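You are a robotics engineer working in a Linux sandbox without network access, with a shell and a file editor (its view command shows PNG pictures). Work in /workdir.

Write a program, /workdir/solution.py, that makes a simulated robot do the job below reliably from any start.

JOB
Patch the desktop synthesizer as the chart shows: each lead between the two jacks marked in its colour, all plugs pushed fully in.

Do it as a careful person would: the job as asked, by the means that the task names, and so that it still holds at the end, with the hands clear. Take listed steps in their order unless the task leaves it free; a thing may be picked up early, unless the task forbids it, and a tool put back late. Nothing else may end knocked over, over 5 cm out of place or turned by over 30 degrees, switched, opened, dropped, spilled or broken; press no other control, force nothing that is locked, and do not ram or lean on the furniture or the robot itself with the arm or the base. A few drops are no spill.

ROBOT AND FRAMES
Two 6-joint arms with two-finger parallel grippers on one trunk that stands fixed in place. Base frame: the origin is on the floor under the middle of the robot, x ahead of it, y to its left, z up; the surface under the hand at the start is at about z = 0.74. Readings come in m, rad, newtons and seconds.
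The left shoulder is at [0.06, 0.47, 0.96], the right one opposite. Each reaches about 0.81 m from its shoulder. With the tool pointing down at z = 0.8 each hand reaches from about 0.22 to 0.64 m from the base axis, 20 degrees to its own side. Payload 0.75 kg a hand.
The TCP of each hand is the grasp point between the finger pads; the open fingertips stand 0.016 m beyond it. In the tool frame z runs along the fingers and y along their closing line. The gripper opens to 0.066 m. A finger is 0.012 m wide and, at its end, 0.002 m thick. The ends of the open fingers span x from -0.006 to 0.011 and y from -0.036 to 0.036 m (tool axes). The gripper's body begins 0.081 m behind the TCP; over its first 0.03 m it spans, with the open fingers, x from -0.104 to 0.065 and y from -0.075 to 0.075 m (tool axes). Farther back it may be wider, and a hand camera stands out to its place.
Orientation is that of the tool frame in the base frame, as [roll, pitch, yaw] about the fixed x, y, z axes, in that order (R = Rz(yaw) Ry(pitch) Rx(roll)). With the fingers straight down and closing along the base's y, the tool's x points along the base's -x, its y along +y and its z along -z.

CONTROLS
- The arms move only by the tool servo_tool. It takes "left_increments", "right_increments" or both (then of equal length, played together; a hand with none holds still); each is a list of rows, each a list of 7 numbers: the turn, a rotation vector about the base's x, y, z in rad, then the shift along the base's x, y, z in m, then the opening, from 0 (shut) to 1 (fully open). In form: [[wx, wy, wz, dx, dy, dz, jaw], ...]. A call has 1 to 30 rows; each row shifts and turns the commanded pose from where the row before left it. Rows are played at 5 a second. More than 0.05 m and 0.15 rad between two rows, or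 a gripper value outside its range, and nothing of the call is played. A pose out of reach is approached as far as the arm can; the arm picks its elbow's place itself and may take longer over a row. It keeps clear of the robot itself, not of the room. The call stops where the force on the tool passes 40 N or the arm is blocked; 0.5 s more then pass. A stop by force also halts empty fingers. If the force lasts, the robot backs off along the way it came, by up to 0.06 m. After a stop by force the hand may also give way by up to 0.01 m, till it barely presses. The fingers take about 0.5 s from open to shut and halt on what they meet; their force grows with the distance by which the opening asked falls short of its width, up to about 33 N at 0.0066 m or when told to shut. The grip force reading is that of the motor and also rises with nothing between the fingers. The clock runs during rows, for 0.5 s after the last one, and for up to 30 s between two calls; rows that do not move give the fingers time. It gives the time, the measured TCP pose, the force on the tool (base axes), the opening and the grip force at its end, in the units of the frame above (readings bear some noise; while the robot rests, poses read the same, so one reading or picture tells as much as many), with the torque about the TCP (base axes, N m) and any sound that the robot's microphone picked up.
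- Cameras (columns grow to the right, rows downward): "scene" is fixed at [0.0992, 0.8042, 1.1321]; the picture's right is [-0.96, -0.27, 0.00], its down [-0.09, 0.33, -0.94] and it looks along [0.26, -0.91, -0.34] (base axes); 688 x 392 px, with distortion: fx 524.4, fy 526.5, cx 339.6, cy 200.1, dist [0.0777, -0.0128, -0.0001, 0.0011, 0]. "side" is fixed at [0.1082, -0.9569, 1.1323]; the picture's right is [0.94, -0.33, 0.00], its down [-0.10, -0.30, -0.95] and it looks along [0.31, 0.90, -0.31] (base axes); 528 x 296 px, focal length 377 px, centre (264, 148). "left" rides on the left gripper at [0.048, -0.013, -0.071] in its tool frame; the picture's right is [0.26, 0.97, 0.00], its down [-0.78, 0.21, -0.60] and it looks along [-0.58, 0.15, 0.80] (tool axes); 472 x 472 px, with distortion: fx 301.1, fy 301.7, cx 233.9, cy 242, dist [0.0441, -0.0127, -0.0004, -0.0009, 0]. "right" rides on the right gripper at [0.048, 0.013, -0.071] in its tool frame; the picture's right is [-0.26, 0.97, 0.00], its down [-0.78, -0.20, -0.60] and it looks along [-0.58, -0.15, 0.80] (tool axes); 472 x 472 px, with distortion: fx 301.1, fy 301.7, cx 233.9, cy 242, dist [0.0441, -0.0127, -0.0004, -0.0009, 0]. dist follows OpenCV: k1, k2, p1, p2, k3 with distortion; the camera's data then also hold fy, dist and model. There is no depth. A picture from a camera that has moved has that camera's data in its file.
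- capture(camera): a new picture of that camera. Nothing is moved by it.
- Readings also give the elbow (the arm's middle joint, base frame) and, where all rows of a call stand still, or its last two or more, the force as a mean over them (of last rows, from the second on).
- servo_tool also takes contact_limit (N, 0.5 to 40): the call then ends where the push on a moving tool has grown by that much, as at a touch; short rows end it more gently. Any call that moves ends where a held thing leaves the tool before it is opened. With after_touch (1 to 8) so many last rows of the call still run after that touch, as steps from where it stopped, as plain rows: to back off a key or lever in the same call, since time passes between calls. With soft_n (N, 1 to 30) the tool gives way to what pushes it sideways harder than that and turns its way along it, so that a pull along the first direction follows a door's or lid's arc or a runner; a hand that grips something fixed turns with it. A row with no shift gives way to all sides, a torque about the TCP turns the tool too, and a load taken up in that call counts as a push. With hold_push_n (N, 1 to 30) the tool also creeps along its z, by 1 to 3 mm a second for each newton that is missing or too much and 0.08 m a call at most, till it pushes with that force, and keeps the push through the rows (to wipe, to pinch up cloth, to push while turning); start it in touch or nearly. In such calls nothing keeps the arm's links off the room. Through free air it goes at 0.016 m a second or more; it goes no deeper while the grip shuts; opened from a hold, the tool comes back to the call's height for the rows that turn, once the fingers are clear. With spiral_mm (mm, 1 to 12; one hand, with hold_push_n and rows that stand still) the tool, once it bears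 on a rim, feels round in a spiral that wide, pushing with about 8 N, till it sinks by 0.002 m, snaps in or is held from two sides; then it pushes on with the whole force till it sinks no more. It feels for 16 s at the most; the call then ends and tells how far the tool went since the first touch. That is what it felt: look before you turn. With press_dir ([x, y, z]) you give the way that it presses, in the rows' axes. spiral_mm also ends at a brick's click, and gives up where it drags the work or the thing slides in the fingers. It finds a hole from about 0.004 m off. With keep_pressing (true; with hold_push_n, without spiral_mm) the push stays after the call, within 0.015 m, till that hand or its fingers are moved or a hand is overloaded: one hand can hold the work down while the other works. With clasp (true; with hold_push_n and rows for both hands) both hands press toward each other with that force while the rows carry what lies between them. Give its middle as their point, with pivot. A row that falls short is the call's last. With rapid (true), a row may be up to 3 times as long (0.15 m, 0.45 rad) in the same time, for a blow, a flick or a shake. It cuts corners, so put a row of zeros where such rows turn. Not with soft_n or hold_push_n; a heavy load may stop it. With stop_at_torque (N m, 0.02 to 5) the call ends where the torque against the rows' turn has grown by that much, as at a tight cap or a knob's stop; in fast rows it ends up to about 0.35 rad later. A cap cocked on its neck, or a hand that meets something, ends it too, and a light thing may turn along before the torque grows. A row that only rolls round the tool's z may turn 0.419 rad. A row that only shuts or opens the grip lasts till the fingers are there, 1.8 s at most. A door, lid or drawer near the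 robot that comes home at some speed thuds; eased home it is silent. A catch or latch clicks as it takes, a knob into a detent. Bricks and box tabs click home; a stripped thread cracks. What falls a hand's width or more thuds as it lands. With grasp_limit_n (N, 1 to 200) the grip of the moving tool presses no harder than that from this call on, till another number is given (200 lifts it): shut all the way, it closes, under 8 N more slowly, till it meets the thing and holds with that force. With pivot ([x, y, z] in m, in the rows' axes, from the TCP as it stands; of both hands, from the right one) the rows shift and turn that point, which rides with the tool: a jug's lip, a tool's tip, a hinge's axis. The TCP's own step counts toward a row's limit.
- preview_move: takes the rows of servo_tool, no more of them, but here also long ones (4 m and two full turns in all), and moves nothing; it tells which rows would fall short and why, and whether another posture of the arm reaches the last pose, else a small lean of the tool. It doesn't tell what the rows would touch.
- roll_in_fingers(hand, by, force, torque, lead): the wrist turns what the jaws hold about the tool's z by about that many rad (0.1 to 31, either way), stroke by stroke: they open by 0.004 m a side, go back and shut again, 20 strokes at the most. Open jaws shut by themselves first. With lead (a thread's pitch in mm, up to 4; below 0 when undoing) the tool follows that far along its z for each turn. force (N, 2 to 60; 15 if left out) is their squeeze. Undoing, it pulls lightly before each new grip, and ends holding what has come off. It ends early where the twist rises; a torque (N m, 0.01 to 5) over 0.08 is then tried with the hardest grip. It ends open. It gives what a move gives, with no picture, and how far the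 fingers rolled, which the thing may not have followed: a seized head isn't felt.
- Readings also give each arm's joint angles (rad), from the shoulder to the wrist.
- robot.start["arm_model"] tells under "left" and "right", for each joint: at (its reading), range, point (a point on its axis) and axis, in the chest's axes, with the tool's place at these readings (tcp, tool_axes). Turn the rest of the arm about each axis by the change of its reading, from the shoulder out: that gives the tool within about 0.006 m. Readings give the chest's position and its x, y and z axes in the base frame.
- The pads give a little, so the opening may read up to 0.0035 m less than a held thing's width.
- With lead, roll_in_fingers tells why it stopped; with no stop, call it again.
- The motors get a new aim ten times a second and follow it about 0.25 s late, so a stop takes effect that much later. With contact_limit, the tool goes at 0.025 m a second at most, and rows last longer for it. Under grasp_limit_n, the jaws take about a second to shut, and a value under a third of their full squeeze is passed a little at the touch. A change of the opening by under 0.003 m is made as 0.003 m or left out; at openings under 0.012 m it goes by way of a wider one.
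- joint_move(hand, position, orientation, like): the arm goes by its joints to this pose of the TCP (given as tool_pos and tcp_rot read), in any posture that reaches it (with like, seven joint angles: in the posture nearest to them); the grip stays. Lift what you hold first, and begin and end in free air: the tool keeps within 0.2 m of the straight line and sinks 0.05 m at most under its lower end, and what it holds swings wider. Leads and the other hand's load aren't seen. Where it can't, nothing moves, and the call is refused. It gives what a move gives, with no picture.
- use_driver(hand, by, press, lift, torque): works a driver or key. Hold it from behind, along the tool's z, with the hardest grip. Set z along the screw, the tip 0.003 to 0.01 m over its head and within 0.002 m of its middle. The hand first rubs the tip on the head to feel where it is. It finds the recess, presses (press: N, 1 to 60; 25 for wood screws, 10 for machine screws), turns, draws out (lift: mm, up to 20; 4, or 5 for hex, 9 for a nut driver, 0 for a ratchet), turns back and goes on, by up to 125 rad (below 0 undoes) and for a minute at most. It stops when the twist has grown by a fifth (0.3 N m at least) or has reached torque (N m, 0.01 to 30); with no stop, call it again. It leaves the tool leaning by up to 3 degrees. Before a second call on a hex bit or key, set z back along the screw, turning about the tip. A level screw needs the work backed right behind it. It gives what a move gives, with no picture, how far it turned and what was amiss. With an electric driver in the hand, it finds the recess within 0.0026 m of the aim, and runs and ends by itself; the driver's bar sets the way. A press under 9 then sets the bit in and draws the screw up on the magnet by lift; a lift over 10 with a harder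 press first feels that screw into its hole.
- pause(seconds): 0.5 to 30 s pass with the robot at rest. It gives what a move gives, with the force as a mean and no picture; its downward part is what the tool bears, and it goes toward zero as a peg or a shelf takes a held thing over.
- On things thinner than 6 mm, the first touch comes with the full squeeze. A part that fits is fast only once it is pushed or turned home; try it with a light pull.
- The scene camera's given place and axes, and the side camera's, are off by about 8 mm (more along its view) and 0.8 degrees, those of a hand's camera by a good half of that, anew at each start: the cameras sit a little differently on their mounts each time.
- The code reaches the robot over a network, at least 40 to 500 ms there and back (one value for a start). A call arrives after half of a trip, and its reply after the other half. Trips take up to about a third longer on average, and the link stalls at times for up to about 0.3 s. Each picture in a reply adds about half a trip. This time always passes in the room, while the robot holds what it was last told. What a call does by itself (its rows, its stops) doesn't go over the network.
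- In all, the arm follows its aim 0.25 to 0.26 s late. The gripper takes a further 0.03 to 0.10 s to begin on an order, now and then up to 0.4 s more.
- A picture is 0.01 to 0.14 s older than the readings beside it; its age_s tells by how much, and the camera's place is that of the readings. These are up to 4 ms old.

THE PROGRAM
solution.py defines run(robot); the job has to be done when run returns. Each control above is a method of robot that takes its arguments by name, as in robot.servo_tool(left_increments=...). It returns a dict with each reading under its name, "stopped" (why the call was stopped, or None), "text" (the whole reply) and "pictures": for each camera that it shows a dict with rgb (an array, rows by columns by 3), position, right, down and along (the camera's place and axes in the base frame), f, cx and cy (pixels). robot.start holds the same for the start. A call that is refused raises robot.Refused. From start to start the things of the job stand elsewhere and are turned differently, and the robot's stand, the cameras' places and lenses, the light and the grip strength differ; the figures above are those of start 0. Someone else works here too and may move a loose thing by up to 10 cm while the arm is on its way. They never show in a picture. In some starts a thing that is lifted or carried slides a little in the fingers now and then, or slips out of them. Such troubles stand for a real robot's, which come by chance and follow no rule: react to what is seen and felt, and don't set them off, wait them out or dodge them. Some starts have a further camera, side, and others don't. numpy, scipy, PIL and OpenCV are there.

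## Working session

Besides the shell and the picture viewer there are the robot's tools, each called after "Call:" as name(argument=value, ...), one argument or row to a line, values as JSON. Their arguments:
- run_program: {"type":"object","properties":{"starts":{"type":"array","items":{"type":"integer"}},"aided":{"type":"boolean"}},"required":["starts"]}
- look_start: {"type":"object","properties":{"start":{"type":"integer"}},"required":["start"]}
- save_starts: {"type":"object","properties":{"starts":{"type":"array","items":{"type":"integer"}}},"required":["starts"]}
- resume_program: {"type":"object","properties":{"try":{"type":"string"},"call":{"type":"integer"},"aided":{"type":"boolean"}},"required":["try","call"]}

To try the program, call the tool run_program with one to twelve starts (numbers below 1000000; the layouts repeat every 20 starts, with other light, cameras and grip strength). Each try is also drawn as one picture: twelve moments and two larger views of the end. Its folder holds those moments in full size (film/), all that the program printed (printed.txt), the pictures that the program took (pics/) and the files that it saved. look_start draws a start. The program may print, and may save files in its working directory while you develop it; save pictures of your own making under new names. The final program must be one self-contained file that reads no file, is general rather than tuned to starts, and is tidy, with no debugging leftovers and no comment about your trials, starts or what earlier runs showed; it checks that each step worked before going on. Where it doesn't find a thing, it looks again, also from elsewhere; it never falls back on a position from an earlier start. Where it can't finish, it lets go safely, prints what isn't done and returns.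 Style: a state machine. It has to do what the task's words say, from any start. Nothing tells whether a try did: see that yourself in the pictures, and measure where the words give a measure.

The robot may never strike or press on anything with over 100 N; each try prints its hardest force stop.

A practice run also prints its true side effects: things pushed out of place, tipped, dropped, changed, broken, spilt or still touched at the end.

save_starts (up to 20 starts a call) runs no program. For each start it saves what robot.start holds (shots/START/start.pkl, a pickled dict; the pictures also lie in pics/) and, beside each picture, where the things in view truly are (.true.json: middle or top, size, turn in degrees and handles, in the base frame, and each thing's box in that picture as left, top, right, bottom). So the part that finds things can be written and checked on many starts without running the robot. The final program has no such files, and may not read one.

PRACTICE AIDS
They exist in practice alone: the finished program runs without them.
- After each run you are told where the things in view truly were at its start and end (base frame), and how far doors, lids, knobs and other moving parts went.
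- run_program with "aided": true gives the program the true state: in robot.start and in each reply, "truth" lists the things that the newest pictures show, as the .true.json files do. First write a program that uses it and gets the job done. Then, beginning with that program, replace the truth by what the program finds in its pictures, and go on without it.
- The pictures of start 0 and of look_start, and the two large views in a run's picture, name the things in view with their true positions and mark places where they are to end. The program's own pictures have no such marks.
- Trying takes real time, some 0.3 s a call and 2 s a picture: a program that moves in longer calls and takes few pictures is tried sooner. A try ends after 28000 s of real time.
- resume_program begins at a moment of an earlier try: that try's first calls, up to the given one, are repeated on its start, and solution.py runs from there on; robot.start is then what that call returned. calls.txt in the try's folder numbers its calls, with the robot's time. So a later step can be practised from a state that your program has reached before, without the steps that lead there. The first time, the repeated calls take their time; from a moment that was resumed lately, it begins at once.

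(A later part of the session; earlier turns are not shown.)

```bash
cd /workdir && cat src/p_job.py
```

```text
# --------------------------------------------------------------------------
# The job
# --------------------------------------------------------------------------

HOVER = 0.003                           # height of the pin's tip over the jack while it is lined up
# Where to aim, ahead of the hand and to its left, when a pin that seems well aimed misses the hole.
NUDGES = [(0, 0, 0), (-0.001, 0, 0), (0.001, 0, 0), (0, 0.001, 0), (0, -0.001, 0)]
# Places round the synthesizer, in the panel's frame, where a plug is looked for.
SEARCH_PLACES = [(x, sign * y) for sign in (-1, 1)
                 for x, y in ((-0.12, 0.28), (-0.13, 0.09), (0.0, 0.27), (0.0, 0.08), (0.1, 0.28), (-0.05, 0.42), (0.1, 0.1))]
MOST_VISITS, MOST_FAILURES, MOST_INSPECTIONS = 10, 5, 4
TIME_ALLOWED = 7200


def mounts_of(readings):
    """Each hand camera's pose in its tool's frame, as the robot states it."""
    mounts = {}
    for side in SIDES:
        picture = Picture(readings["pictures"][side])
        rot = Rotation.from_euler("xyz", readings[f"{side}_tcp_rot"]).as_matrix()
        mounts[side] = rot.T @ (picture.pos - readings[f"{side}_tool_pos"]), rot.T @ picture.rot
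    return mounts


class Job:
    """A state machine: each state is a method that does one step, checks it and gives the next state."""

    def __init__(self, robot):
        self.troubles = (Trouble, robot.Refused)
        self.readings = dict(robot.start)
        self.calibration = Calibration(mounts_of(self.readings))
        self.hands = {side: Hand(robot, side, self.calibration, self.readings) for side in SIDES}
        self.patch = {}                                     # jack -> colour, from the chart
        self.seated = {}                                    # jack -> colour, once the plug is home
        self.lying = {colour: [] for colour in COLOURS}     # the free plugs, as last seen
        self.visits = Counter()                             # to each state, since a jack was last chosen
        self.failures = Counter()                           # at each jack
        self.inspections = 0
        self.jack = self.way = None                         # the task at hand
        self.plug = self.grip = self.meeting = None         # the plug to take, how, and where to pass it on
        self.held = None                                    # the plug in the fingers, in tool axes
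        self.views = []                                     # what is seen of it since it last shifted
        self.swing_seen = None                              # its swing, if that was seen from close by
        self.watches = []                                   # poses left from which to watch it go in
        self.aim = self.push = None                         # where its tip is aimed, from the jack; its way down

    def run(self):
        state = self.survey
        while state is not None:
            self.visits[state.__name__] += 1
            try:
                if self.visits[state.__name__] > MOST_VISITS:
                    raise Trouble(f"the step {state.__name__} gets no further")
                state = state()
            except self.troubles as trouble:
                print(f"Trouble: {trouble}")
                state = self.recover if self.visits["recover"] < 4 else self.let_go if not self.visits["let_go"] else None
        self.report()

    @property
    def hand(self):
        return self.hands[self.grip.side]

    @property
    def other(self):
        return self.hands[OTHER[self.grip.side]]

    @property
    def colour(self):
        return self.patch[self.jack]

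    def alone(self, side):
        """The hand of this side, with the other one out of its way."""
        self.hands[OTHER[side]].park()
        return self.hands[side]

    def look(self, hand):
        picture = hand.look()
        track_panel(self.calibration, picture, [jack for jack in JACKS if jack not in self.seated])
        return picture

    def look_from(self, hand, local, azimuth, lean, distance, row=130):
        """A picture of a place in the panel's frame; the azimuth counts toward the robot's middle."""
        hand.jaw = FULL_OPENING
        hand.travel(hand.view_of(self.calibration.from_panel(local), azimuth * INWARD[hand.side], lean, distance, row), pace=0.04)
        return self.look(hand)

    # ---- getting to know the place ----

    def survey(self):
        for side in SIDES:
            hand = self.alone(side)
            outward = -INWARD[side]
            for offset in ((0, 0), (0, 0.1), (0, -0.1), (0.08, 0), (-0.08, 0), (0.08, 0.18), (-0.08, 0.18), (0.08, -0.18), (-0.08, -0.18)):
                target = self.calibration.from_panel([offset[0], outward * (offset[1] + 0.02), 0])
                hand.travel(hand.view_of(target, -0.26 * outward, 0.1, 0.3, 150), pace=0.04)
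                if len(locate_panel(self.calibration, hand.look())) >= 5:
                    break
            else:
                raise Trouble("the synthesizer was not found")
            self.look_from(hand, [0, 0.05 * outward, 0], -0.3, 0.55, 0.24, 100)
            self.look_from(hand, [-0.03, 0.15 * outward, 0], 0.0, -0.45, 0.2, 150)
            picture = self.look_from(hand, [-0.115, 0.28 * outward, LYING_Z - PANEL_Z], 0.0, -0.5, 0.2, 120)
            measure_fingers(self.calibration, picture)
            for colour in COLOURS:
                self.lying[colour] = (self.plugs_in(picture, colour) or self.lying[colour])[:2]
        return self.study_chart

    def study_chart(self):
        nearer = "left" if self.calibration.centre[1] > 0 else "right"
        marks = {}
        for lean, distance, row in ((0.6, 0.38, 90), (0.5, 0.36, 75), (0.75, 0.38, 155), (0.8, 0.33, 110)):
            for side in (nearer, OTHER[nearer]):
                marks.update(read_chart(self.calibration, self.look_from(self.alone(side), CHART_MIDDLE, 0.1, lean, distance, row)))
                if Counter(marks.values()) == Counter(2 * COLOURS):
                    self.patch = marks
                    return self.choose
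        raise Trouble("the chart could not be read")

    # ---- finding and taking a plug ----

    def ways_for(self, jack, side):
        return ways_in(self.hands[side], jack, held_with(Grip(side, ON_BARREL, SWING, 0.0)))

    def cost_of(self, way):
        return way.cost + sum(way.blockers[jack] for jack in self.seated if jack != self.jack)

    def choose(self):
        self.visits.clear()
        if self.readings["time"] > TIME_ALLOWED:
            return self.finish
        fetching = {(colour, side): min((cost for plug in plugs for cost, _ in grip_choices(self.hands, plug, side, self.seated)),
                                        default=3 * PASSING_COST)
                    for colour, plugs in self.lying.items() for side in SIDES}
        ways = {jack: [way._replace(cost=way.cost + fetching[colour, side]) for side in SIDES for way in self.ways_for(jack, side)]
                for jack, colour in self.patch.items() if jack not in self.seated and self.failures[jack] < MOST_FAILURES}
        ways = {jack: ways[jack] for jack in ways if ways[jack]}
        if not ways:
            return self.inspect
        self.jack = next_jack(self.calibration, ways, self.patch, self.seated, self.lying)
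        self.way = min(ways[self.jack], key=self.cost_of)
        return self.find

    def plugs_in(self, picture, colour):
        """The free plugs of a colour that a picture shows, the clearest first."""
        calibration = self.calibration
        near = picture.on_level([picture.centre - [0, 90]], LYING_Z)[0]
        standing = [calibration.jack(jack) + height * UP for jack in self.seated if self.seated[jack] == colour
                    for height in (-0.01, 0.0, 0.01, 0.02)]
        found = []
        for floor in (MAT_Z, PANEL_Z):
            for score, middle, axis in find_lying_plugs(picture, colour, near, 0.2, floor + BARREL_RADIUS):
                sight = unit(middle - picture.pos)
                if (score > (0.78 if colour == "white" else 0.62) and floor_under(calibration, middle) == floor
                        and calibration.to_panel(middle)[0] < 0.15 and middle[0] > PLATFORM_HIGH[0]
                        and all(np.linalg.norm(np.cross(point - picture.pos, sight)) > 0.008 for point in standing)):
                    found.append((score, Plug(colour, middle, axis)))
        return [plug for _, plug in sorted(found, key=lambda entry: -entry[0])]

    def find(self):
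        calibration = self.calibration
        known = [calibration.to_panel(plug.middle)[:2] for plug in self.lying[self.colour]]
        start = known[0] if known else grid_place(self.jack)[:2]
        for place in known + sorted(SEARCH_PLACES, key=lambda place: np.linalg.norm(start - place)):
            local = [*place, LYING_Z - PANEL_Z]
            y = calibration.from_panel(local)[1]
            hand = self.alone(self.way.side if abs(y) < 0.15 else "left" if y > 0 else "right")
            picture = self.look_from(hand, local, 0.1, -0.3, 0.23, 130)
            plugs = self.plugs_in(picture, self.colour)[:3]
            if not plugs:
                continue
            pictures, pose = [picture], orbit_pose(hand, plugs[0], self.seated)
            if pose is not None:
                hand.move(pose, pace=0.03)
                pictures.append(self.look(hand))
            views = [View(calibration.place(picture)) for picture in pictures]
            plugs = [plug for plug in (self.fitted(views, plug) for plug in plugs) if plug is not None]
            if plugs:
                self.lying[self.colour] = plugs[:2]
                return self.plan_grip
        self.lying[self.colour] = []
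        raise Trouble(f"no free {self.colour} plug was found")

    @staticmethod
    def fitted(views, plug):
        """A plug's pose by its outline in these views; None if the outline isn't there."""
        middles, axes = fit_lying_plug(views, plug.middle, plug.axis)
        return Plug(plug.colour, middles[0], axes[0]) if views[0].match(middles, axes)[0] > 20 else None

    def plan_grip(self):
        ring, options = self.calibration.jack(self.jack), []
        for side in SIDES:
            way = min(self.ways_for(self.jack, side), key=self.cost_of, default=None)
            for plug in self.lying[self.colour] if way else []:
                options += [(self.cost_of(way) + cost + np.linalg.norm(plug.middle - ring) / 0.03, way, plug, grip)
                            for cost, grip in grip_choices(self.hands, plug, side, self.seated)]
        if not options:
            raise Trouble(f"the {self.colour} plug can't be gripped where it lies")
        _, self.way, self.plug, self.grip = min(options, key=lambda option: option[0])
        return self.pick

    def sight_plug(self, hand, plug):
        """Look again at a lying plug from close by; None if it is no longer there."""
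        picture = hand.look()
        measure_fingers(self.calibration, picture)
        seen = [middle for _, middle, _ in find_lying_plugs(picture, plug.colour, plug.middle, 0.055, plug.middle[2])]
        middle = min(seen, key=lambda middle: np.linalg.norm(middle - plug.middle), default=plug.middle)
        if np.linalg.norm(middle - plug.middle) > 0.012:
            return None
        found = self.fitted([View(picture)], plug._replace(middle=middle))
        return found if found is not None and found.axis @ plug.axis > 0.95 else None

    def pick(self):
        hand, calibration = self.alone(self.grip.side), self.calibration
        hand.jaw = PICK_OPENING
        hand.travel(shifted(pick_pose(calibration, self.plug, self.grip), 0.03 * UP))
        plug = self.sight_plug(hand, self.plug)
        if plug is None:
            return self.find
        pose = pick_pose(calibration, plug, self.grip)
        hand.settle(shifted(pose, 0.012 * UP), 0.004)
        off = hand.settle(pose, 0.0017)
        if np.linalg.norm(off) > 0.0045:
            raise Trouble(f"the fingers did not get round the {self.colour} plug")
        self.take(self.grip)
        self.lying[self.colour] = [other for other in self.lying[self.colour] if other is not self.plug]
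        hand.rise(0.025)
        return self.next_with_plug()

    def take(self, grip):
        hand = self.hands[grip.side]
        hand.set_jaw(0.0)
        if not hand.holds(gripped_width(grip)):
            raise Trouble(f"the {self.colour} plug was missed")
        self.grip, self.held, self.views, self.swing_seen = grip, held_with(grip, self.colour), [], None

    def check_hold(self):
        if not self.hand.holds(gripped_width(self.grip)):
            raise Trouble(f"the {self.colour} plug slipped out")

    def next_with_plug(self):
        self.check_hold()
        return self.carry if is_ready(self.grip, self.way.side) else self.offer if is_passed(self.grip, self.way.side) else self.lay

    def anchor(self):
        """The place of the other end of the lead at hand."""
        ends = [self.calibration.jack(jack) for jack in self.seated if self.seated[jack] == self.colour]
        return (ends + [plug.middle for plug in self.lying[self.colour]] + [self.plug.middle])[0]

    def lay(self):
        hand = self.alone(self.grip.side)
        grip = self.grip._replace(at=(PAD - self.held.middle) @ self.held.axis, swing=swing_of(self.held), twist=0.0)
        avoid = [self.plug.middle] + [plug.middle for plugs in self.lying.values() for plug in plugs]
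        laid = laying_place(hand, grip, self.colour, self.anchor(), self.seated, avoid)
        pose = shifted(pick_pose(self.calibration, laid, grip), 0.002 * UP)
        hand.travel(shifted(pose, 0.025 * UP), pace=0.025)
        hand.settle(shifted(pose, 0.008 * UP), 0.004)
        hand.settle(pose, 0.01)
        hand.set_jaw(PICK_OPENING)
        self.held = None
        self.lying[self.colour] = [laid] + self.lying[self.colour][:1]
        hand.rise(0.025)
        return self.choose if self.visits["recover"] else self.find

    # ---- passing it from hand to hand ----

    def offer(self):
        self.alone(self.grip.side)
        self.meeting = best_meeting(self.hand, self.other, self.held, self.grip, self.anchor())
        self.hand.travel(self.meeting.pose, pace=0.025)
        self.check_hold()
        return self.take_over

    def take_over(self):
        giver, taker, (_, grip, roll) = self.hand, self.other, self.meeting

        def target():
            return taking_pose(self.held, giver.pose(), grip, roll)

        taker.jaw = FULL_OPENING
        taker.travel(drawn_back(target(), 3 * STAND_OFF))
        taker.jaw = PICK_OPENING
        for distance in (1.6 * STAND_OFF, STAND_OFF):
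            taker.move(drawn_back(target(), distance), pace=0.012)
            self.views = []
            if self.measure(own=False) < 20:
                raise Trouble(f"the {self.colour} plug was not seen in the {giver.side} hand")
        taker.jaw, pose = RELEASE_OPENING, target()
        taker.settle(drawn_back(pose, 0.016), 0.003, -pose[1][:, 2])
        if np.linalg.norm(taker.settle(pose, 0.0017, -pose[1][:, 2])) > 0.004:
            raise Trouble(f"the {taker.side} hand did not get round the {self.colour} plug")
        self.take(grip)
        giver.set_jaw(RELEASE_OPENING)
        giver.back_off(1.6 * STAND_OFF)
        if self.measure(own=False) > 30:
            self.swing_seen = swing_of(self.held)
        self.views = []
        giver.back_off(STAND_OFF)
        giver.park()
        return self.next_with_plug()

    # ---- putting it in ----

    def over_jack(self, offset):
        return upright_pose(self.held, self.calibration.jack(self.jack) + offset, self.way.azimuth)

    def tip(self):
        """The place of the held plug's tip, from the jack."""
        return placed(self.held.middle + PIN_TIP * self.held.axis, self.hand.pose()) - self.calibration.jack(self.jack)

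    def measure(self, own=True):
        """Look at the held plug and find how it sits in the fingers; gives how clearly the other hand sees it."""
        holder, other = self.look(self.hand), self.look(self.other)
        frame = self.calibration.place(holder).tool_pos, holder.tool_rot
        views = [View(holder, frame)] * own + [View(other, frame, holder)]
        fit = fit_held_plug(views, self.grip, self.swing_seen)
        scores = [view.match(*fit)[0] for view in views]
        if min(scores) < 17:
            return 0.0
        if self.views:
            lasting = fit_held_plug(self.views + views, self.grip, self.swing_seen)
            if sum(view.match(*lasting)[0] for view in views) > sum(scores) - 10:
                fit, views = lasting, self.views[-4:] + views
        self.views, self.held = views, Plug(self.colour, fit[0][0], fit[1][0])
        return scores[-1]

    def carry(self):
        ways = ways_in(self.hand, self.jack, self.held)
        if not ways:
            return self.offer
        self.way = min(ways, key=self.cost_of)
        self.alone(self.grip.side).travel(self.over_jack(0.022 * UP), pace=0.025)
        self.check_hold()
        low = self.over_jack(np.zeros(3))
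        self.watches = watch_poses(self.other, low, self.hand.aim_for(low), self.jack, self.seated)[:4]
        self.aim = np.zeros(3)
        return self.watch

    def watch(self):
        while self.watches:
            self.other.jaw = FULL_OPENING
            self.other.travel(self.watches.pop(0), pace=0.035)
            self.check_hold()
            if self.measure() > (26 if self.swing_seen is None else 0):
                return self.line_up
        if not self.views:
            raise Trouble(f"the {self.colour} plug could not be seen over its jack")
        return self.line_up

    def line_up(self):
        ways = ways_in(self.hand, self.jack, self.held)
        kept = [self.cost_of(way) for way in ways if way.azimuth == self.way.azimuth]
        if not kept or kept[0] > min(map(self.cost_of, ways)) + 1.5:
            self.hand.rise(0.015)
            return self.carry
        if self.tip()[2] > 3 * HOVER:
            self.hand.settle(self.over_jack(3 * HOVER * UP), 0.01)
        pose = self.over_jack(self.aim + HOVER * UP)
        self.hand.settle(pose, 0.0012)
        self.check_hold()
        if not self.measure() and self.watches:
            return self.watch
        steady = np.linalg.norm(self.over_jack(self.aim + HOVER * UP)[0] - pose[0]) < 0.003
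        return self.land if steady else self.line_up

    def land(self):
        self.push = push = Push(self.hand, self.over_jack(self.aim), self.held.middle)
        while push.force < 5.5 and push.depth < 0.005:
            push.step(0.0025)
        self.measure()
        tip = self.tip()
        if tip[2] < -0.003 and np.linalg.norm(tip[:2]) < 0.0025:
            return self.press
        if np.linalg.norm(tip[:2]) > 0.001:
            self.aim = np.clip(self.aim - 0.6 * tip * [1, 1, 0], -0.003, 0.003)
        else:
            self.aim = self.aim + rot_z(self.way.azimuth) @ NUDGES[self.visits["land"] % len(NUDGES)]
        push.relax()
        self.check_hold()
        if self.visits["land"] % 3:
            return self.land
        self.hand.rise(0.008)
        return self.watch

    def press(self):
        push = self.push
        while not push.snapped and push.force < 30 and push.depth < HOME_DEPTH + 0.008:
            push.step(0.004)
        push.relax()
        if push.snapped or (self.measure() and self.tip()[2] < 0.0018 - HOME_DEPTH):
            return self.release
        if self.visits["press"] >= 3:
            raise Trouble(f"the {self.colour} plug did not go home")
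        self.hand.rise(0.02)
        self.views, self.swing_seen = [], None
        return self.line_up

    def release(self):
        hand, self.held = self.hand, None
        self.seated[self.jack] = self.colour
        hand.set_jaw(RELEASE_OPENING)
        hand.back_off(0.025)
        pictures = [self.look(hand), self.look(self.other)]
        self.other.park()
        return self.choose if self.is_home(pictures, self.jack) else self.take_again

    # ---- checking ----

    def standing(self, pictures, jack):
        """How far a jack's plug stands out beyond home, and how clearly each picture shows it."""
        views = [View(self.calibration.place(picture)) for picture in pictures]
        middles, axes = fit_standing_plug(views, self.calibration.jack(jack))
        return middles[0, 2] - PIN_TIP - (PANEL_Z - HOME_DEPTH), [view.match(middles, axes)[0] for view in views]

    def is_home(self, pictures, jack):
        out, scores = self.standing(pictures, jack)
        self.plug = Plug(self.patch[jack], self.calibration.jack(jack) + (PIN_TIP - HOME_DEPTH + out) * UP, -UP)
        return out < 0.0025 or sorted(scores)[-2] < 22

    def take_again(self):
        """Grip a plug that stands in its jack without being home, to press it in."""
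        del self.seated[self.jack]
        self.grip = Grip(self.way.side, ON_BARREL, SWING, 0.0)
        hand, self.held = self.alone(self.way.side), None
        pose = upright_pose(held_with(self.grip), self.plug.middle - PIN_TIP * UP, self.way.azimuth)
        hand.jaw = RELEASE_OPENING
        hand.move(drawn_back(pose, 0.02), pace=0.008)
        hand.settle(pose, 0.002, -pose[1][:, 2])
        self.take(self.grip)
        hand.rise(0.03)
        return self.carry

    def inspect(self):
        self.inspections += 1
        if self.inspections > MOST_INSPECTIONS:
            return self.finish
        pictures = []
        for side in SIDES:
            hand, outward = self.alone(side), -INWARD[side]
            pictures += [self.look_from(hand, [0, outward * y, 0], azimuth, lean, 0.27, 110)
                         for y, azimuth, lean in ((0.02, 0.5, 0.3), (0.07, 0.0, -0.2))]
        rings = np.vstack([find_rings(picture, self.calibration.centre, 0.08, 0.17) for picture in pictures])
        empty = [jack for jack in self.seated if (np.linalg.norm(rings - self.calibration.jack(jack), axis=1) < 0.004).sum() >= 2]
        for jack in empty:
            del self.seated[jack]
        return self.choose if empty else self.finish

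    # ---- ending ----

    def recover(self):
        """Get clear of whatever went wrong, and put down what is held."""
        if not self.patch:
            return self.survey
        if self.visits["recover"] == 1:
            self.failures[self.jack] += 1
        if self.held is not None and not self.hand.holds(gripped_width(self.grip)):
            self.held = None
        busy = [hand for hand in self.hands.values() if not hand.parked]
        for hand in busy:
            hand.setbacks.append(hand.joints)
        for hand in busy:
            if self.held is None or hand is not self.hand:
                hand.set_jaw(max(hand.jaw, RELEASE_OPENING))
                hand.back_off(0.03)
        if self.held is None:
            return self.choose
        self.hand.rise(0.03)
        return self.lay

    def let_go(self):
        for hand in self.hands.values():
            hand.set_jaw(PICK_OPENING)
        self.held = None
        return self.finish

    def finish(self):
        for hand in self.hands.values():
            hand.park()
        return None

    def report(self):
        if not self.patch:
            print("Not done: no lead is patched, as the panel or the chart could not be made out.")
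        for (column, row), colour in self.patch.items():
            if (column, row) not in self.seated:
                print(f"Not done: no {colour} plug is in the jack of column {column + 1}, row {row + 1}.")


def run(robot):
    Job(robot).run()
```

```bash
cd /workdir && cat src/a_geom.py src/b_cam.py src/c_calib.py
```

```text
"""Patch the desktop synthesizer as its chart shows."""

import itertools
from collections import Counter, namedtuple

import cv2
import numpy as np
from scipy.linalg import block_diag
from scipy.ndimage import map_coordinates
from scipy.spatial.distance import cdist
from scipy.spatial.transform import Rotation

# --------------------------------------------------------------------------
# Shapes of the things (metres)
# --------------------------------------------------------------------------

SIDES = ("left", "right")
OTHER = {"left": "right", "right": "left"}
INWARD = {"left": -1.0, "right": 1.0}   # the way along y from a shoulder to the middle
UP = np.array([0.0, 0.0, 1.0])

MAT_Z = 0.749
PANEL_Z = 0.7915
# Jacks and knobs as (column, row): columns count from the left, rows from the back.
JACKS = [(column, row) for column in range(6) for row in (1, 2)] + [(3, 0)]
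KNOBS = [(column, 0) for column in range(6) if column != 3]
COLUMN_PITCH, ROW_PITCH = 0.052, 0.042
RING_RADIUS = 0.0064
HOLE_RADIUS = 0.002


def grid_place(spot):
    """Place of a jack or knob in the panel's frame (x to the back, y to the left)."""
    column, row = spot
    return np.array([(1 - row) * ROW_PITCH, (2.5 - column) * COLUMN_PITCH, 0.0])


# --------------------------------------------------------------------------
# Geometry and kinematics
# --------------------------------------------------------------------------

def rot_x(angle):
    c, s = np.cos(angle), np.sin(angle)
    return np.array([[1, 0, 0], [0, c, -s], [0, s, c]])


def rot_y(angle):
    c, s = np.cos(angle), np.sin(angle)
    return np.array([[c, 0, s], [0, 1, 0], [-s, 0, c]])


def rot_z(angle):
    c, s = np.cos(angle), np.sin(angle)
    return np.array([[c, -s, 0], [s, c, 0], [0, 0, 1]])


def turn(vector):
    return Rotation.from_rotvec(vector).as_matrix()


def turn_between(start, end):
    """Rotation vector, in the base's axes, that takes one orientation to another."""
    return Rotation.from_matrix(end @ start.T).as_rotvec()


def unit(vector):
    vector = np.asarray(vector, float)
    return vector / np.linalg.norm(vector, axis=-1, keepdims=True)


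def wrap(angle):
    return (angle + np.pi) % (2 * np.pi) - np.pi


def heading(azimuth):
    return np.array([np.cos(azimuth), np.sin(azimuth), 0.0])


def leaning(azimuth, lean):
    """Tool axes with the fingers leaning from straight down toward an azimuth."""
    return rot_z(azimuth) @ rot_y(-lean) @ np.diag([-1.0, 1.0, -1.0])


UPPER_ARM = np.array([0.05955, 0.0, 0.3])
FOREARM = 0.3
HAND = 0.1997
WRIST_TO_TOOL = np.array([[0.0, 0.0, 1.0], [0.0, 1.0, 0.0], [-1.0, 0.0, 0.0]])


def shoulder(side):
    return np.array([0.06, -0.47 * INWARD[side], 0.96])


def links(side, q):
    """Origin and axes of each of the six links."""
    sign = INWARD[side]
    base = rot_z(sign * q[0])
    upper = base @ rot_y(q[1])
    fore = upper @ rot_y(q[2] - np.pi / 2)
    roll = fore @ rot_x(sign * q[3])
    pitch = roll @ rot_y(q[4])
    hand = pitch @ rot_x(sign * q[5])
    start = shoulder(side)
    elbow = start + upper @ UPPER_ARM
    wrist = elbow + FOREARM * fore[:, 0]
    return [start, start, elbow, wrist, wrist, wrist], [base, upper, fore, roll, pitch, hand]


def forward(side, q):
    origins, axes = links(side, q)
    return origins[5] + HAND * axes[5][:, 0], axes[5] @ WRIST_TO_TOOL


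def inverse(side, pos, rot):
    """Joint angles (elbow up, wrist bent forward) for a tool pose, or None out of reach."""
    sign = INWARD[side]
    wrist = pos - HAND * rot[:, 2] - shoulder(side)
    azimuth, out = np.arctan2(wrist[1], wrist[0]), np.hypot(wrist[0], wrist[1])
    span, upper = np.linalg.norm(wrist), np.linalg.norm(UPPER_ARM)
    cosine = (upper ** 2 + span ** 2 - FOREARM ** 2) / (2 * upper * span)
    if abs(cosine) > 1:
        return None
    rise = np.arctan2(wrist[2], out) + np.arccos(cosine)
    slope = np.arctan2(wrist[2] - upper * np.sin(rise), out - upper * np.cos(rise))
    lean = np.arctan2(UPPER_ARM[2], UPPER_ARM[0]) - rise
    m = (rot_z(azimuth) @ rot_y(-slope)).T @ rot @ WRIST_TO_TOOL.T
    return np.array([sign * azimuth, lean, np.pi / 2 - slope - lean,
                     sign * np.arctan2(m[1, 0], -m[2, 0]), np.arccos(np.clip(m[0, 0], -1, 1)),
                     sign * np.arctan2(m[0, 1], m[0, 2])])


def hinges(side, q):
    """A point on each joint's axis, and the axis."""
    origins, axes = links(side, q)
    sign = INWARD[side]
    return np.array(origins), np.array([sign * axes[0][:, 2], axes[1][:, 1], axes[2][:, 1],
                                        sign * axes[3][:, 0], axes[4][:, 1], sign * axes[5][:, 0]])


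def downward_torques(side, q, point):
    """The torque about each joint of one newton that acts downward at a point."""
    origins, axes = hinges(side, q)
    return -np.cross(axes, point - origins)[:, 2]


def gravity_torques(side, q):
    """Rough load on each joint in N m; the joints flex in proportion to it."""
    origins, axes = links(side, q)
    masses = [(1, 0.80, (0.02, 0, 0.226)), (2, 1.11, (0.148, 0, 0)),
              (4, 0.41, (0.047, 0, 0.011)), (5, 0.59, (0.113, 0, 0.024))]
    return sum(9.81 * mass * downward_torques(side, q, origins[link] + axes[link] @ centre) * (np.arange(6) <= link)
               for link, mass, centre in masses)

# --------------------------------------------------------------------------
# Pictures
# --------------------------------------------------------------------------

class Picture:
    """A picture with its camera; pos and rot hold the best known pose of the camera."""

    def __init__(self, raw, side=None, joints=None, opening=None):
        self.side, self.joints, self.opening = side, joints, opening
        self.rgb = np.asarray(raw["rgb"], np.float32)
        self.grey = self.rgb.mean(axis=2)
        self.smooth = cv2.GaussianBlur(self.rgb, (0, 0), 0.7)
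        self.focal = np.array([raw["f"], raw.get("fy", raw["f"])])
        self.centre = np.array([raw["cx"], raw["cy"]])
        self.dist = np.array(raw.get("dist", np.zeros(5)), float)
        left, _, right = np.linalg.svd(np.column_stack([raw["right"], raw["down"], raw["along"]]))
        self.read_pos, self.read_rot = np.array(raw["position"], float), left @ right
        self.pos, self.rot = self.read_pos, self.read_rot

    def pixels(self, points, pose=None):
        """Where points appear; those behind the camera land far outside the picture."""
        pos, rot = pose or (self.pos, self.rot)
        local = (np.asarray(points, float) - pos) @ rot
        depth = np.maximum(local[..., 2], 1e-4)
        x, y = local[..., 0] / depth, local[..., 1] / depth
        k1, k2, p1, p2, k3 = self.dist
        r2 = np.minimum(x * x + y * y, 2.0)
        radial = 1 + r2 * (k1 + r2 * (k2 + r2 * k3))
        bent = np.stack([x * radial + 2 * p1 * x * y + p2 * (r2 + 2 * x * x),
                         y * radial + 2 * p2 * x * y + p1 * (r2 + 2 * y * y)], axis=-1)
        return np.where(local[..., 2:] > 1e-3, bent * self.focal + self.centre, -1e4)

    def rays(self, pixels):
        matrix = np.array([[self.focal[0], 0, self.centre[0]], [0, self.focal[1], self.centre[1]], [0, 0, 1]])
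        flat = cv2.undistortPoints(np.array(pixels, float).reshape(-1, 1, 2), matrix, self.dist)[:, 0]
        return unit(np.column_stack([flat, np.ones(len(flat))])) @ self.rot.T

    def on_level(self, pixels, z):
        rays = self.rays(pixels)
        return self.pos + rays * ((z - self.pos[2]) / rays[:, 2:])

    def inside(self, pixels, margin=2):
        limit = np.array(self.grey.shape[::-1]) - 1 - margin
        return np.all((pixels >= margin) & (pixels <= limit), axis=-1)

    def sample(self, image, pixels):
        where = [pixels[..., 1], pixels[..., 0]]
        if image.ndim == 2:
            return map_coordinates(image, where, order=1, mode="nearest")
        return np.stack([map_coordinates(image[..., k], where, order=1, mode="nearest") for k in range(3)], axis=-1)

    def flattened(self, image, points):
        """The image seen at a grid of points, and which of them lie within the picture."""
        pixels = self.pixels(points).astype(np.float32)
        return cv2.remap(image, pixels, None, cv2.INTER_LINEAR, borderMode=cv2.BORDER_REPLICATE), self.inside(pixels)


def plane_grid(centre, half_x, half_y, step, axes=np.eye(3)):
    """Points of a plane; the first index runs along its x, the second along its y."""
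    xs = np.arange(-round(half_x / step), round(half_x / step) + 1) * step
    ys = np.arange(-round(half_y / step), round(half_y / step) + 1) * step
    return centre + xs[:, None, None] * axes[:, 0] + ys[None, :, None] * axes[:, 1]


def peak_offset(before, at, after):
    """Offset of a parabola's top from the middle one of three samples."""
    return np.clip(0.5 * (before - after) / np.minimum(before - 2 * at + after, -1e-9), -0.5, 0.5)


def strongest(profiles):
    """Fractional index and height of each row's largest value."""
    rows = np.arange(len(profiles))
    best = np.clip(profiles.argmax(axis=1), 1, profiles.shape[1] - 2)
    height = profiles[rows, best]
    return best + peak_offset(profiles[rows, best - 1], height, profiles[rows, best + 1]), height


def robust_fit(residuals, prior, covariance, start=None, rounds=6):
    """Most likely parameters and their covariance; residuals come in units of their noise."""
    x = np.array(prior if start is None else start, float)
    information = np.linalg.inv(covariance)
    for _ in range(rounds):
        r = residuals(x)
        slopes = np.column_stack([(residuals(x + 1e-6 * e) - r) / 1e-6 for e in np.eye(len(x))])
        weights = 1 / (1 + (r / 2.5) ** 2)
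        total = information + slopes.T @ (weights[:, None] * slopes)
        x = x - np.linalg.solve(total, slopes.T @ (weights * r) + information @ (x - prior))
    return x, np.linalg.inv(total)


# --------------------------------------------------------------------------
# Calibration: where the panel is, and where hands and cameras truly are
# --------------------------------------------------------------------------

class Calibration:
    """A Kalman filter over the panel's place and each arm's errors.

    An arm has joint offsets, flex under gravity, a camera that sits a little
    off its mount, and play, which is forgotten as the joints move.
    """

    OFFSET = np.radians([1.0, 0.7, 0.9, 2.5, 2.0, 3.0])
    FLEX = np.radians([0.01, 0.06, 0.12, 0.3, 0.3, 0.01])
    MOUNT = np.array([0.003] * 3 + [0.006] * 3)
    PLAY = np.radians([0.06, 0.06, 0.08, 0.15, 0.15, 0.15])

    def __init__(self, mounts):
        self.mounts = mounts
        arm_spread = np.concatenate([self.OFFSET, self.FLEX, self.MOUNT, self.PLAY])
        self.x = np.concatenate([[0.43, 0.0, PANEL_Z, 0.0], np.zeros(2 * len(arm_spread))])
        self.cov = np.diag(np.concatenate([[0.3, 0.3, 0.0003, 0.3], arm_spread, arm_spread]) ** 2)
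        self.joints = {}

    @staticmethod
    def _first(side):
        return 4 + 24 * SIDES.index(side)

    def _reduction(self, side, q):
        """Matrix from the state to (panel, joint errors, camera's mount) in one posture."""
        first = self._first(side)
        matrix = np.zeros((16, len(self.x)))
        matrix[:4, :4] = np.eye(4)
        matrix[4:10, first:first + 6] = matrix[4:10, first + 18:first + 24] = np.eye(6)
        matrix[4:10, first + 6:first + 12] = np.diag(gravity_torques(side, q))
        matrix[10:, first + 12:first + 18] = np.eye(6)
        return matrix

    def moved(self, side, q):
        """Let the play of the joints that have moved become uncertain again."""
        change = np.abs(q - self.joints.get(side, q))
        keep = np.ones(len(self.x))
        play = slice(self._first(side) + 18, self._first(side) + 24)
        keep[play] = np.exp(-(change + 0.2 * change.max() + 0.003) / 0.25)
        self.x = self.x * keep
        self.cov = self.cov * np.outer(keep, keep)
        self.cov[play, play] += np.diag((1 - keep[play] ** 2) * self.PLAY ** 2)
        self.joints[side] = q

    @staticmethod
    def _shifted(side, q, errors, pos, rot):
        read_pos, read_rot = forward(side, q)
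        true_pos, true_rot = forward(side, q + errors)
        change = true_rot @ read_rot.T
        return true_pos + change @ (pos - read_pos), change @ rot

    def true_pose(self, side, q, pos, rot):
        return self._shifted(side, q, (self._reduction(side, q) @ self.x)[4:10], pos, rot)

    def read_joints(self, side, pos, rot):
        """What the joints read when the tool truly has this pose; None out of reach."""
        q = inverse(side, pos, rot)
        return None if q is None else q - (self._reduction(side, q) @ self.x)[4:10]

    def camera_in_tool(self, side, errors=None):
        if errors is None:
            errors = self.x[self._first(side) + 12:self._first(side) + 18]
        pos, rot = self.mounts[side]
        return pos + errors[:3], turn(errors[3:]) @ rot

    def _tool(self, picture, reduced):
        mount_pos, mount_rot = self.mounts[picture.side]
        rot = picture.read_rot @ mount_rot.T
        return self._shifted(picture.side, picture.joints, reduced[4:10], picture.read_pos - rot @ mount_pos, rot)

    def _camera(self, picture, reduced):
        pos, rot = self._tool(picture, reduced)
        mount_pos, mount_rot = self.camera_in_tool(picture.side, reduced[10:])
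        return pos + rot @ mount_pos, rot @ mount_rot

    def place(self, picture):
        """Give a picture the best known poses of its camera and of its hand."""
        reduced = self._reduction(picture.side, picture.joints) @ self.x
        picture.pos, picture.rot = self._camera(picture, reduced)
        picture.tool_pos, picture.tool_rot = self._tool(picture, reduced)
        picture.mount = self.camera_in_tool(picture.side)
        return picture

    def _update(self, picture, residuals, rounds=6):
        matrix = self._reduction(picture.side, picture.joints)
        prior, spread = matrix @ self.x, matrix @ self.cov @ matrix.T
        found, left = robust_fit(residuals, prior, spread, rounds=rounds)
        gain = self.cov @ matrix.T @ np.linalg.inv(spread)
        self.x = self.x + gain @ (found - prior)
        self.cov = self.cov - gain @ (spread - left) @ gain.T
        self.cov = (self.cov + self.cov.T) / 2
        self.place(picture)
        return residuals(found)

    def saw_jacks(self, picture, jacks, pixels):
        local = np.array([grid_place(jack) for jack in jacks])

        def residuals(reduced):
            places = reduced[:3] + local @ rot_z(reduced[3]).T
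            return (picture.pixels(places, self._camera(picture, reduced)) - pixels).ravel() / 0.25

        return self._update(picture, residuals, rounds=10)

    def saw_fingers(self, picture, points, pixels, normals):
        def residuals(reduced):
            seen = picture.pixels(points, self.camera_in_tool(picture.side, reduced[10:]))
            return ((seen - pixels) * normals).sum(axis=1) / 0.8

        return self._update(picture, residuals, rounds=10)

    @property
    def centre(self):
        return self.x[:3].copy()

    @property
    def yaw(self):
        return self.x[3]

    def from_panel(self, local):
        return self.x[:3] + np.asarray(local, float) @ rot_z(self.yaw).T

    def to_panel(self, points):
        return (np.asarray(points, float) - self.x[:3]) @ rot_z(self.yaw)

    def jack(self, jack):
        return self.from_panel(grid_place(jack))
```

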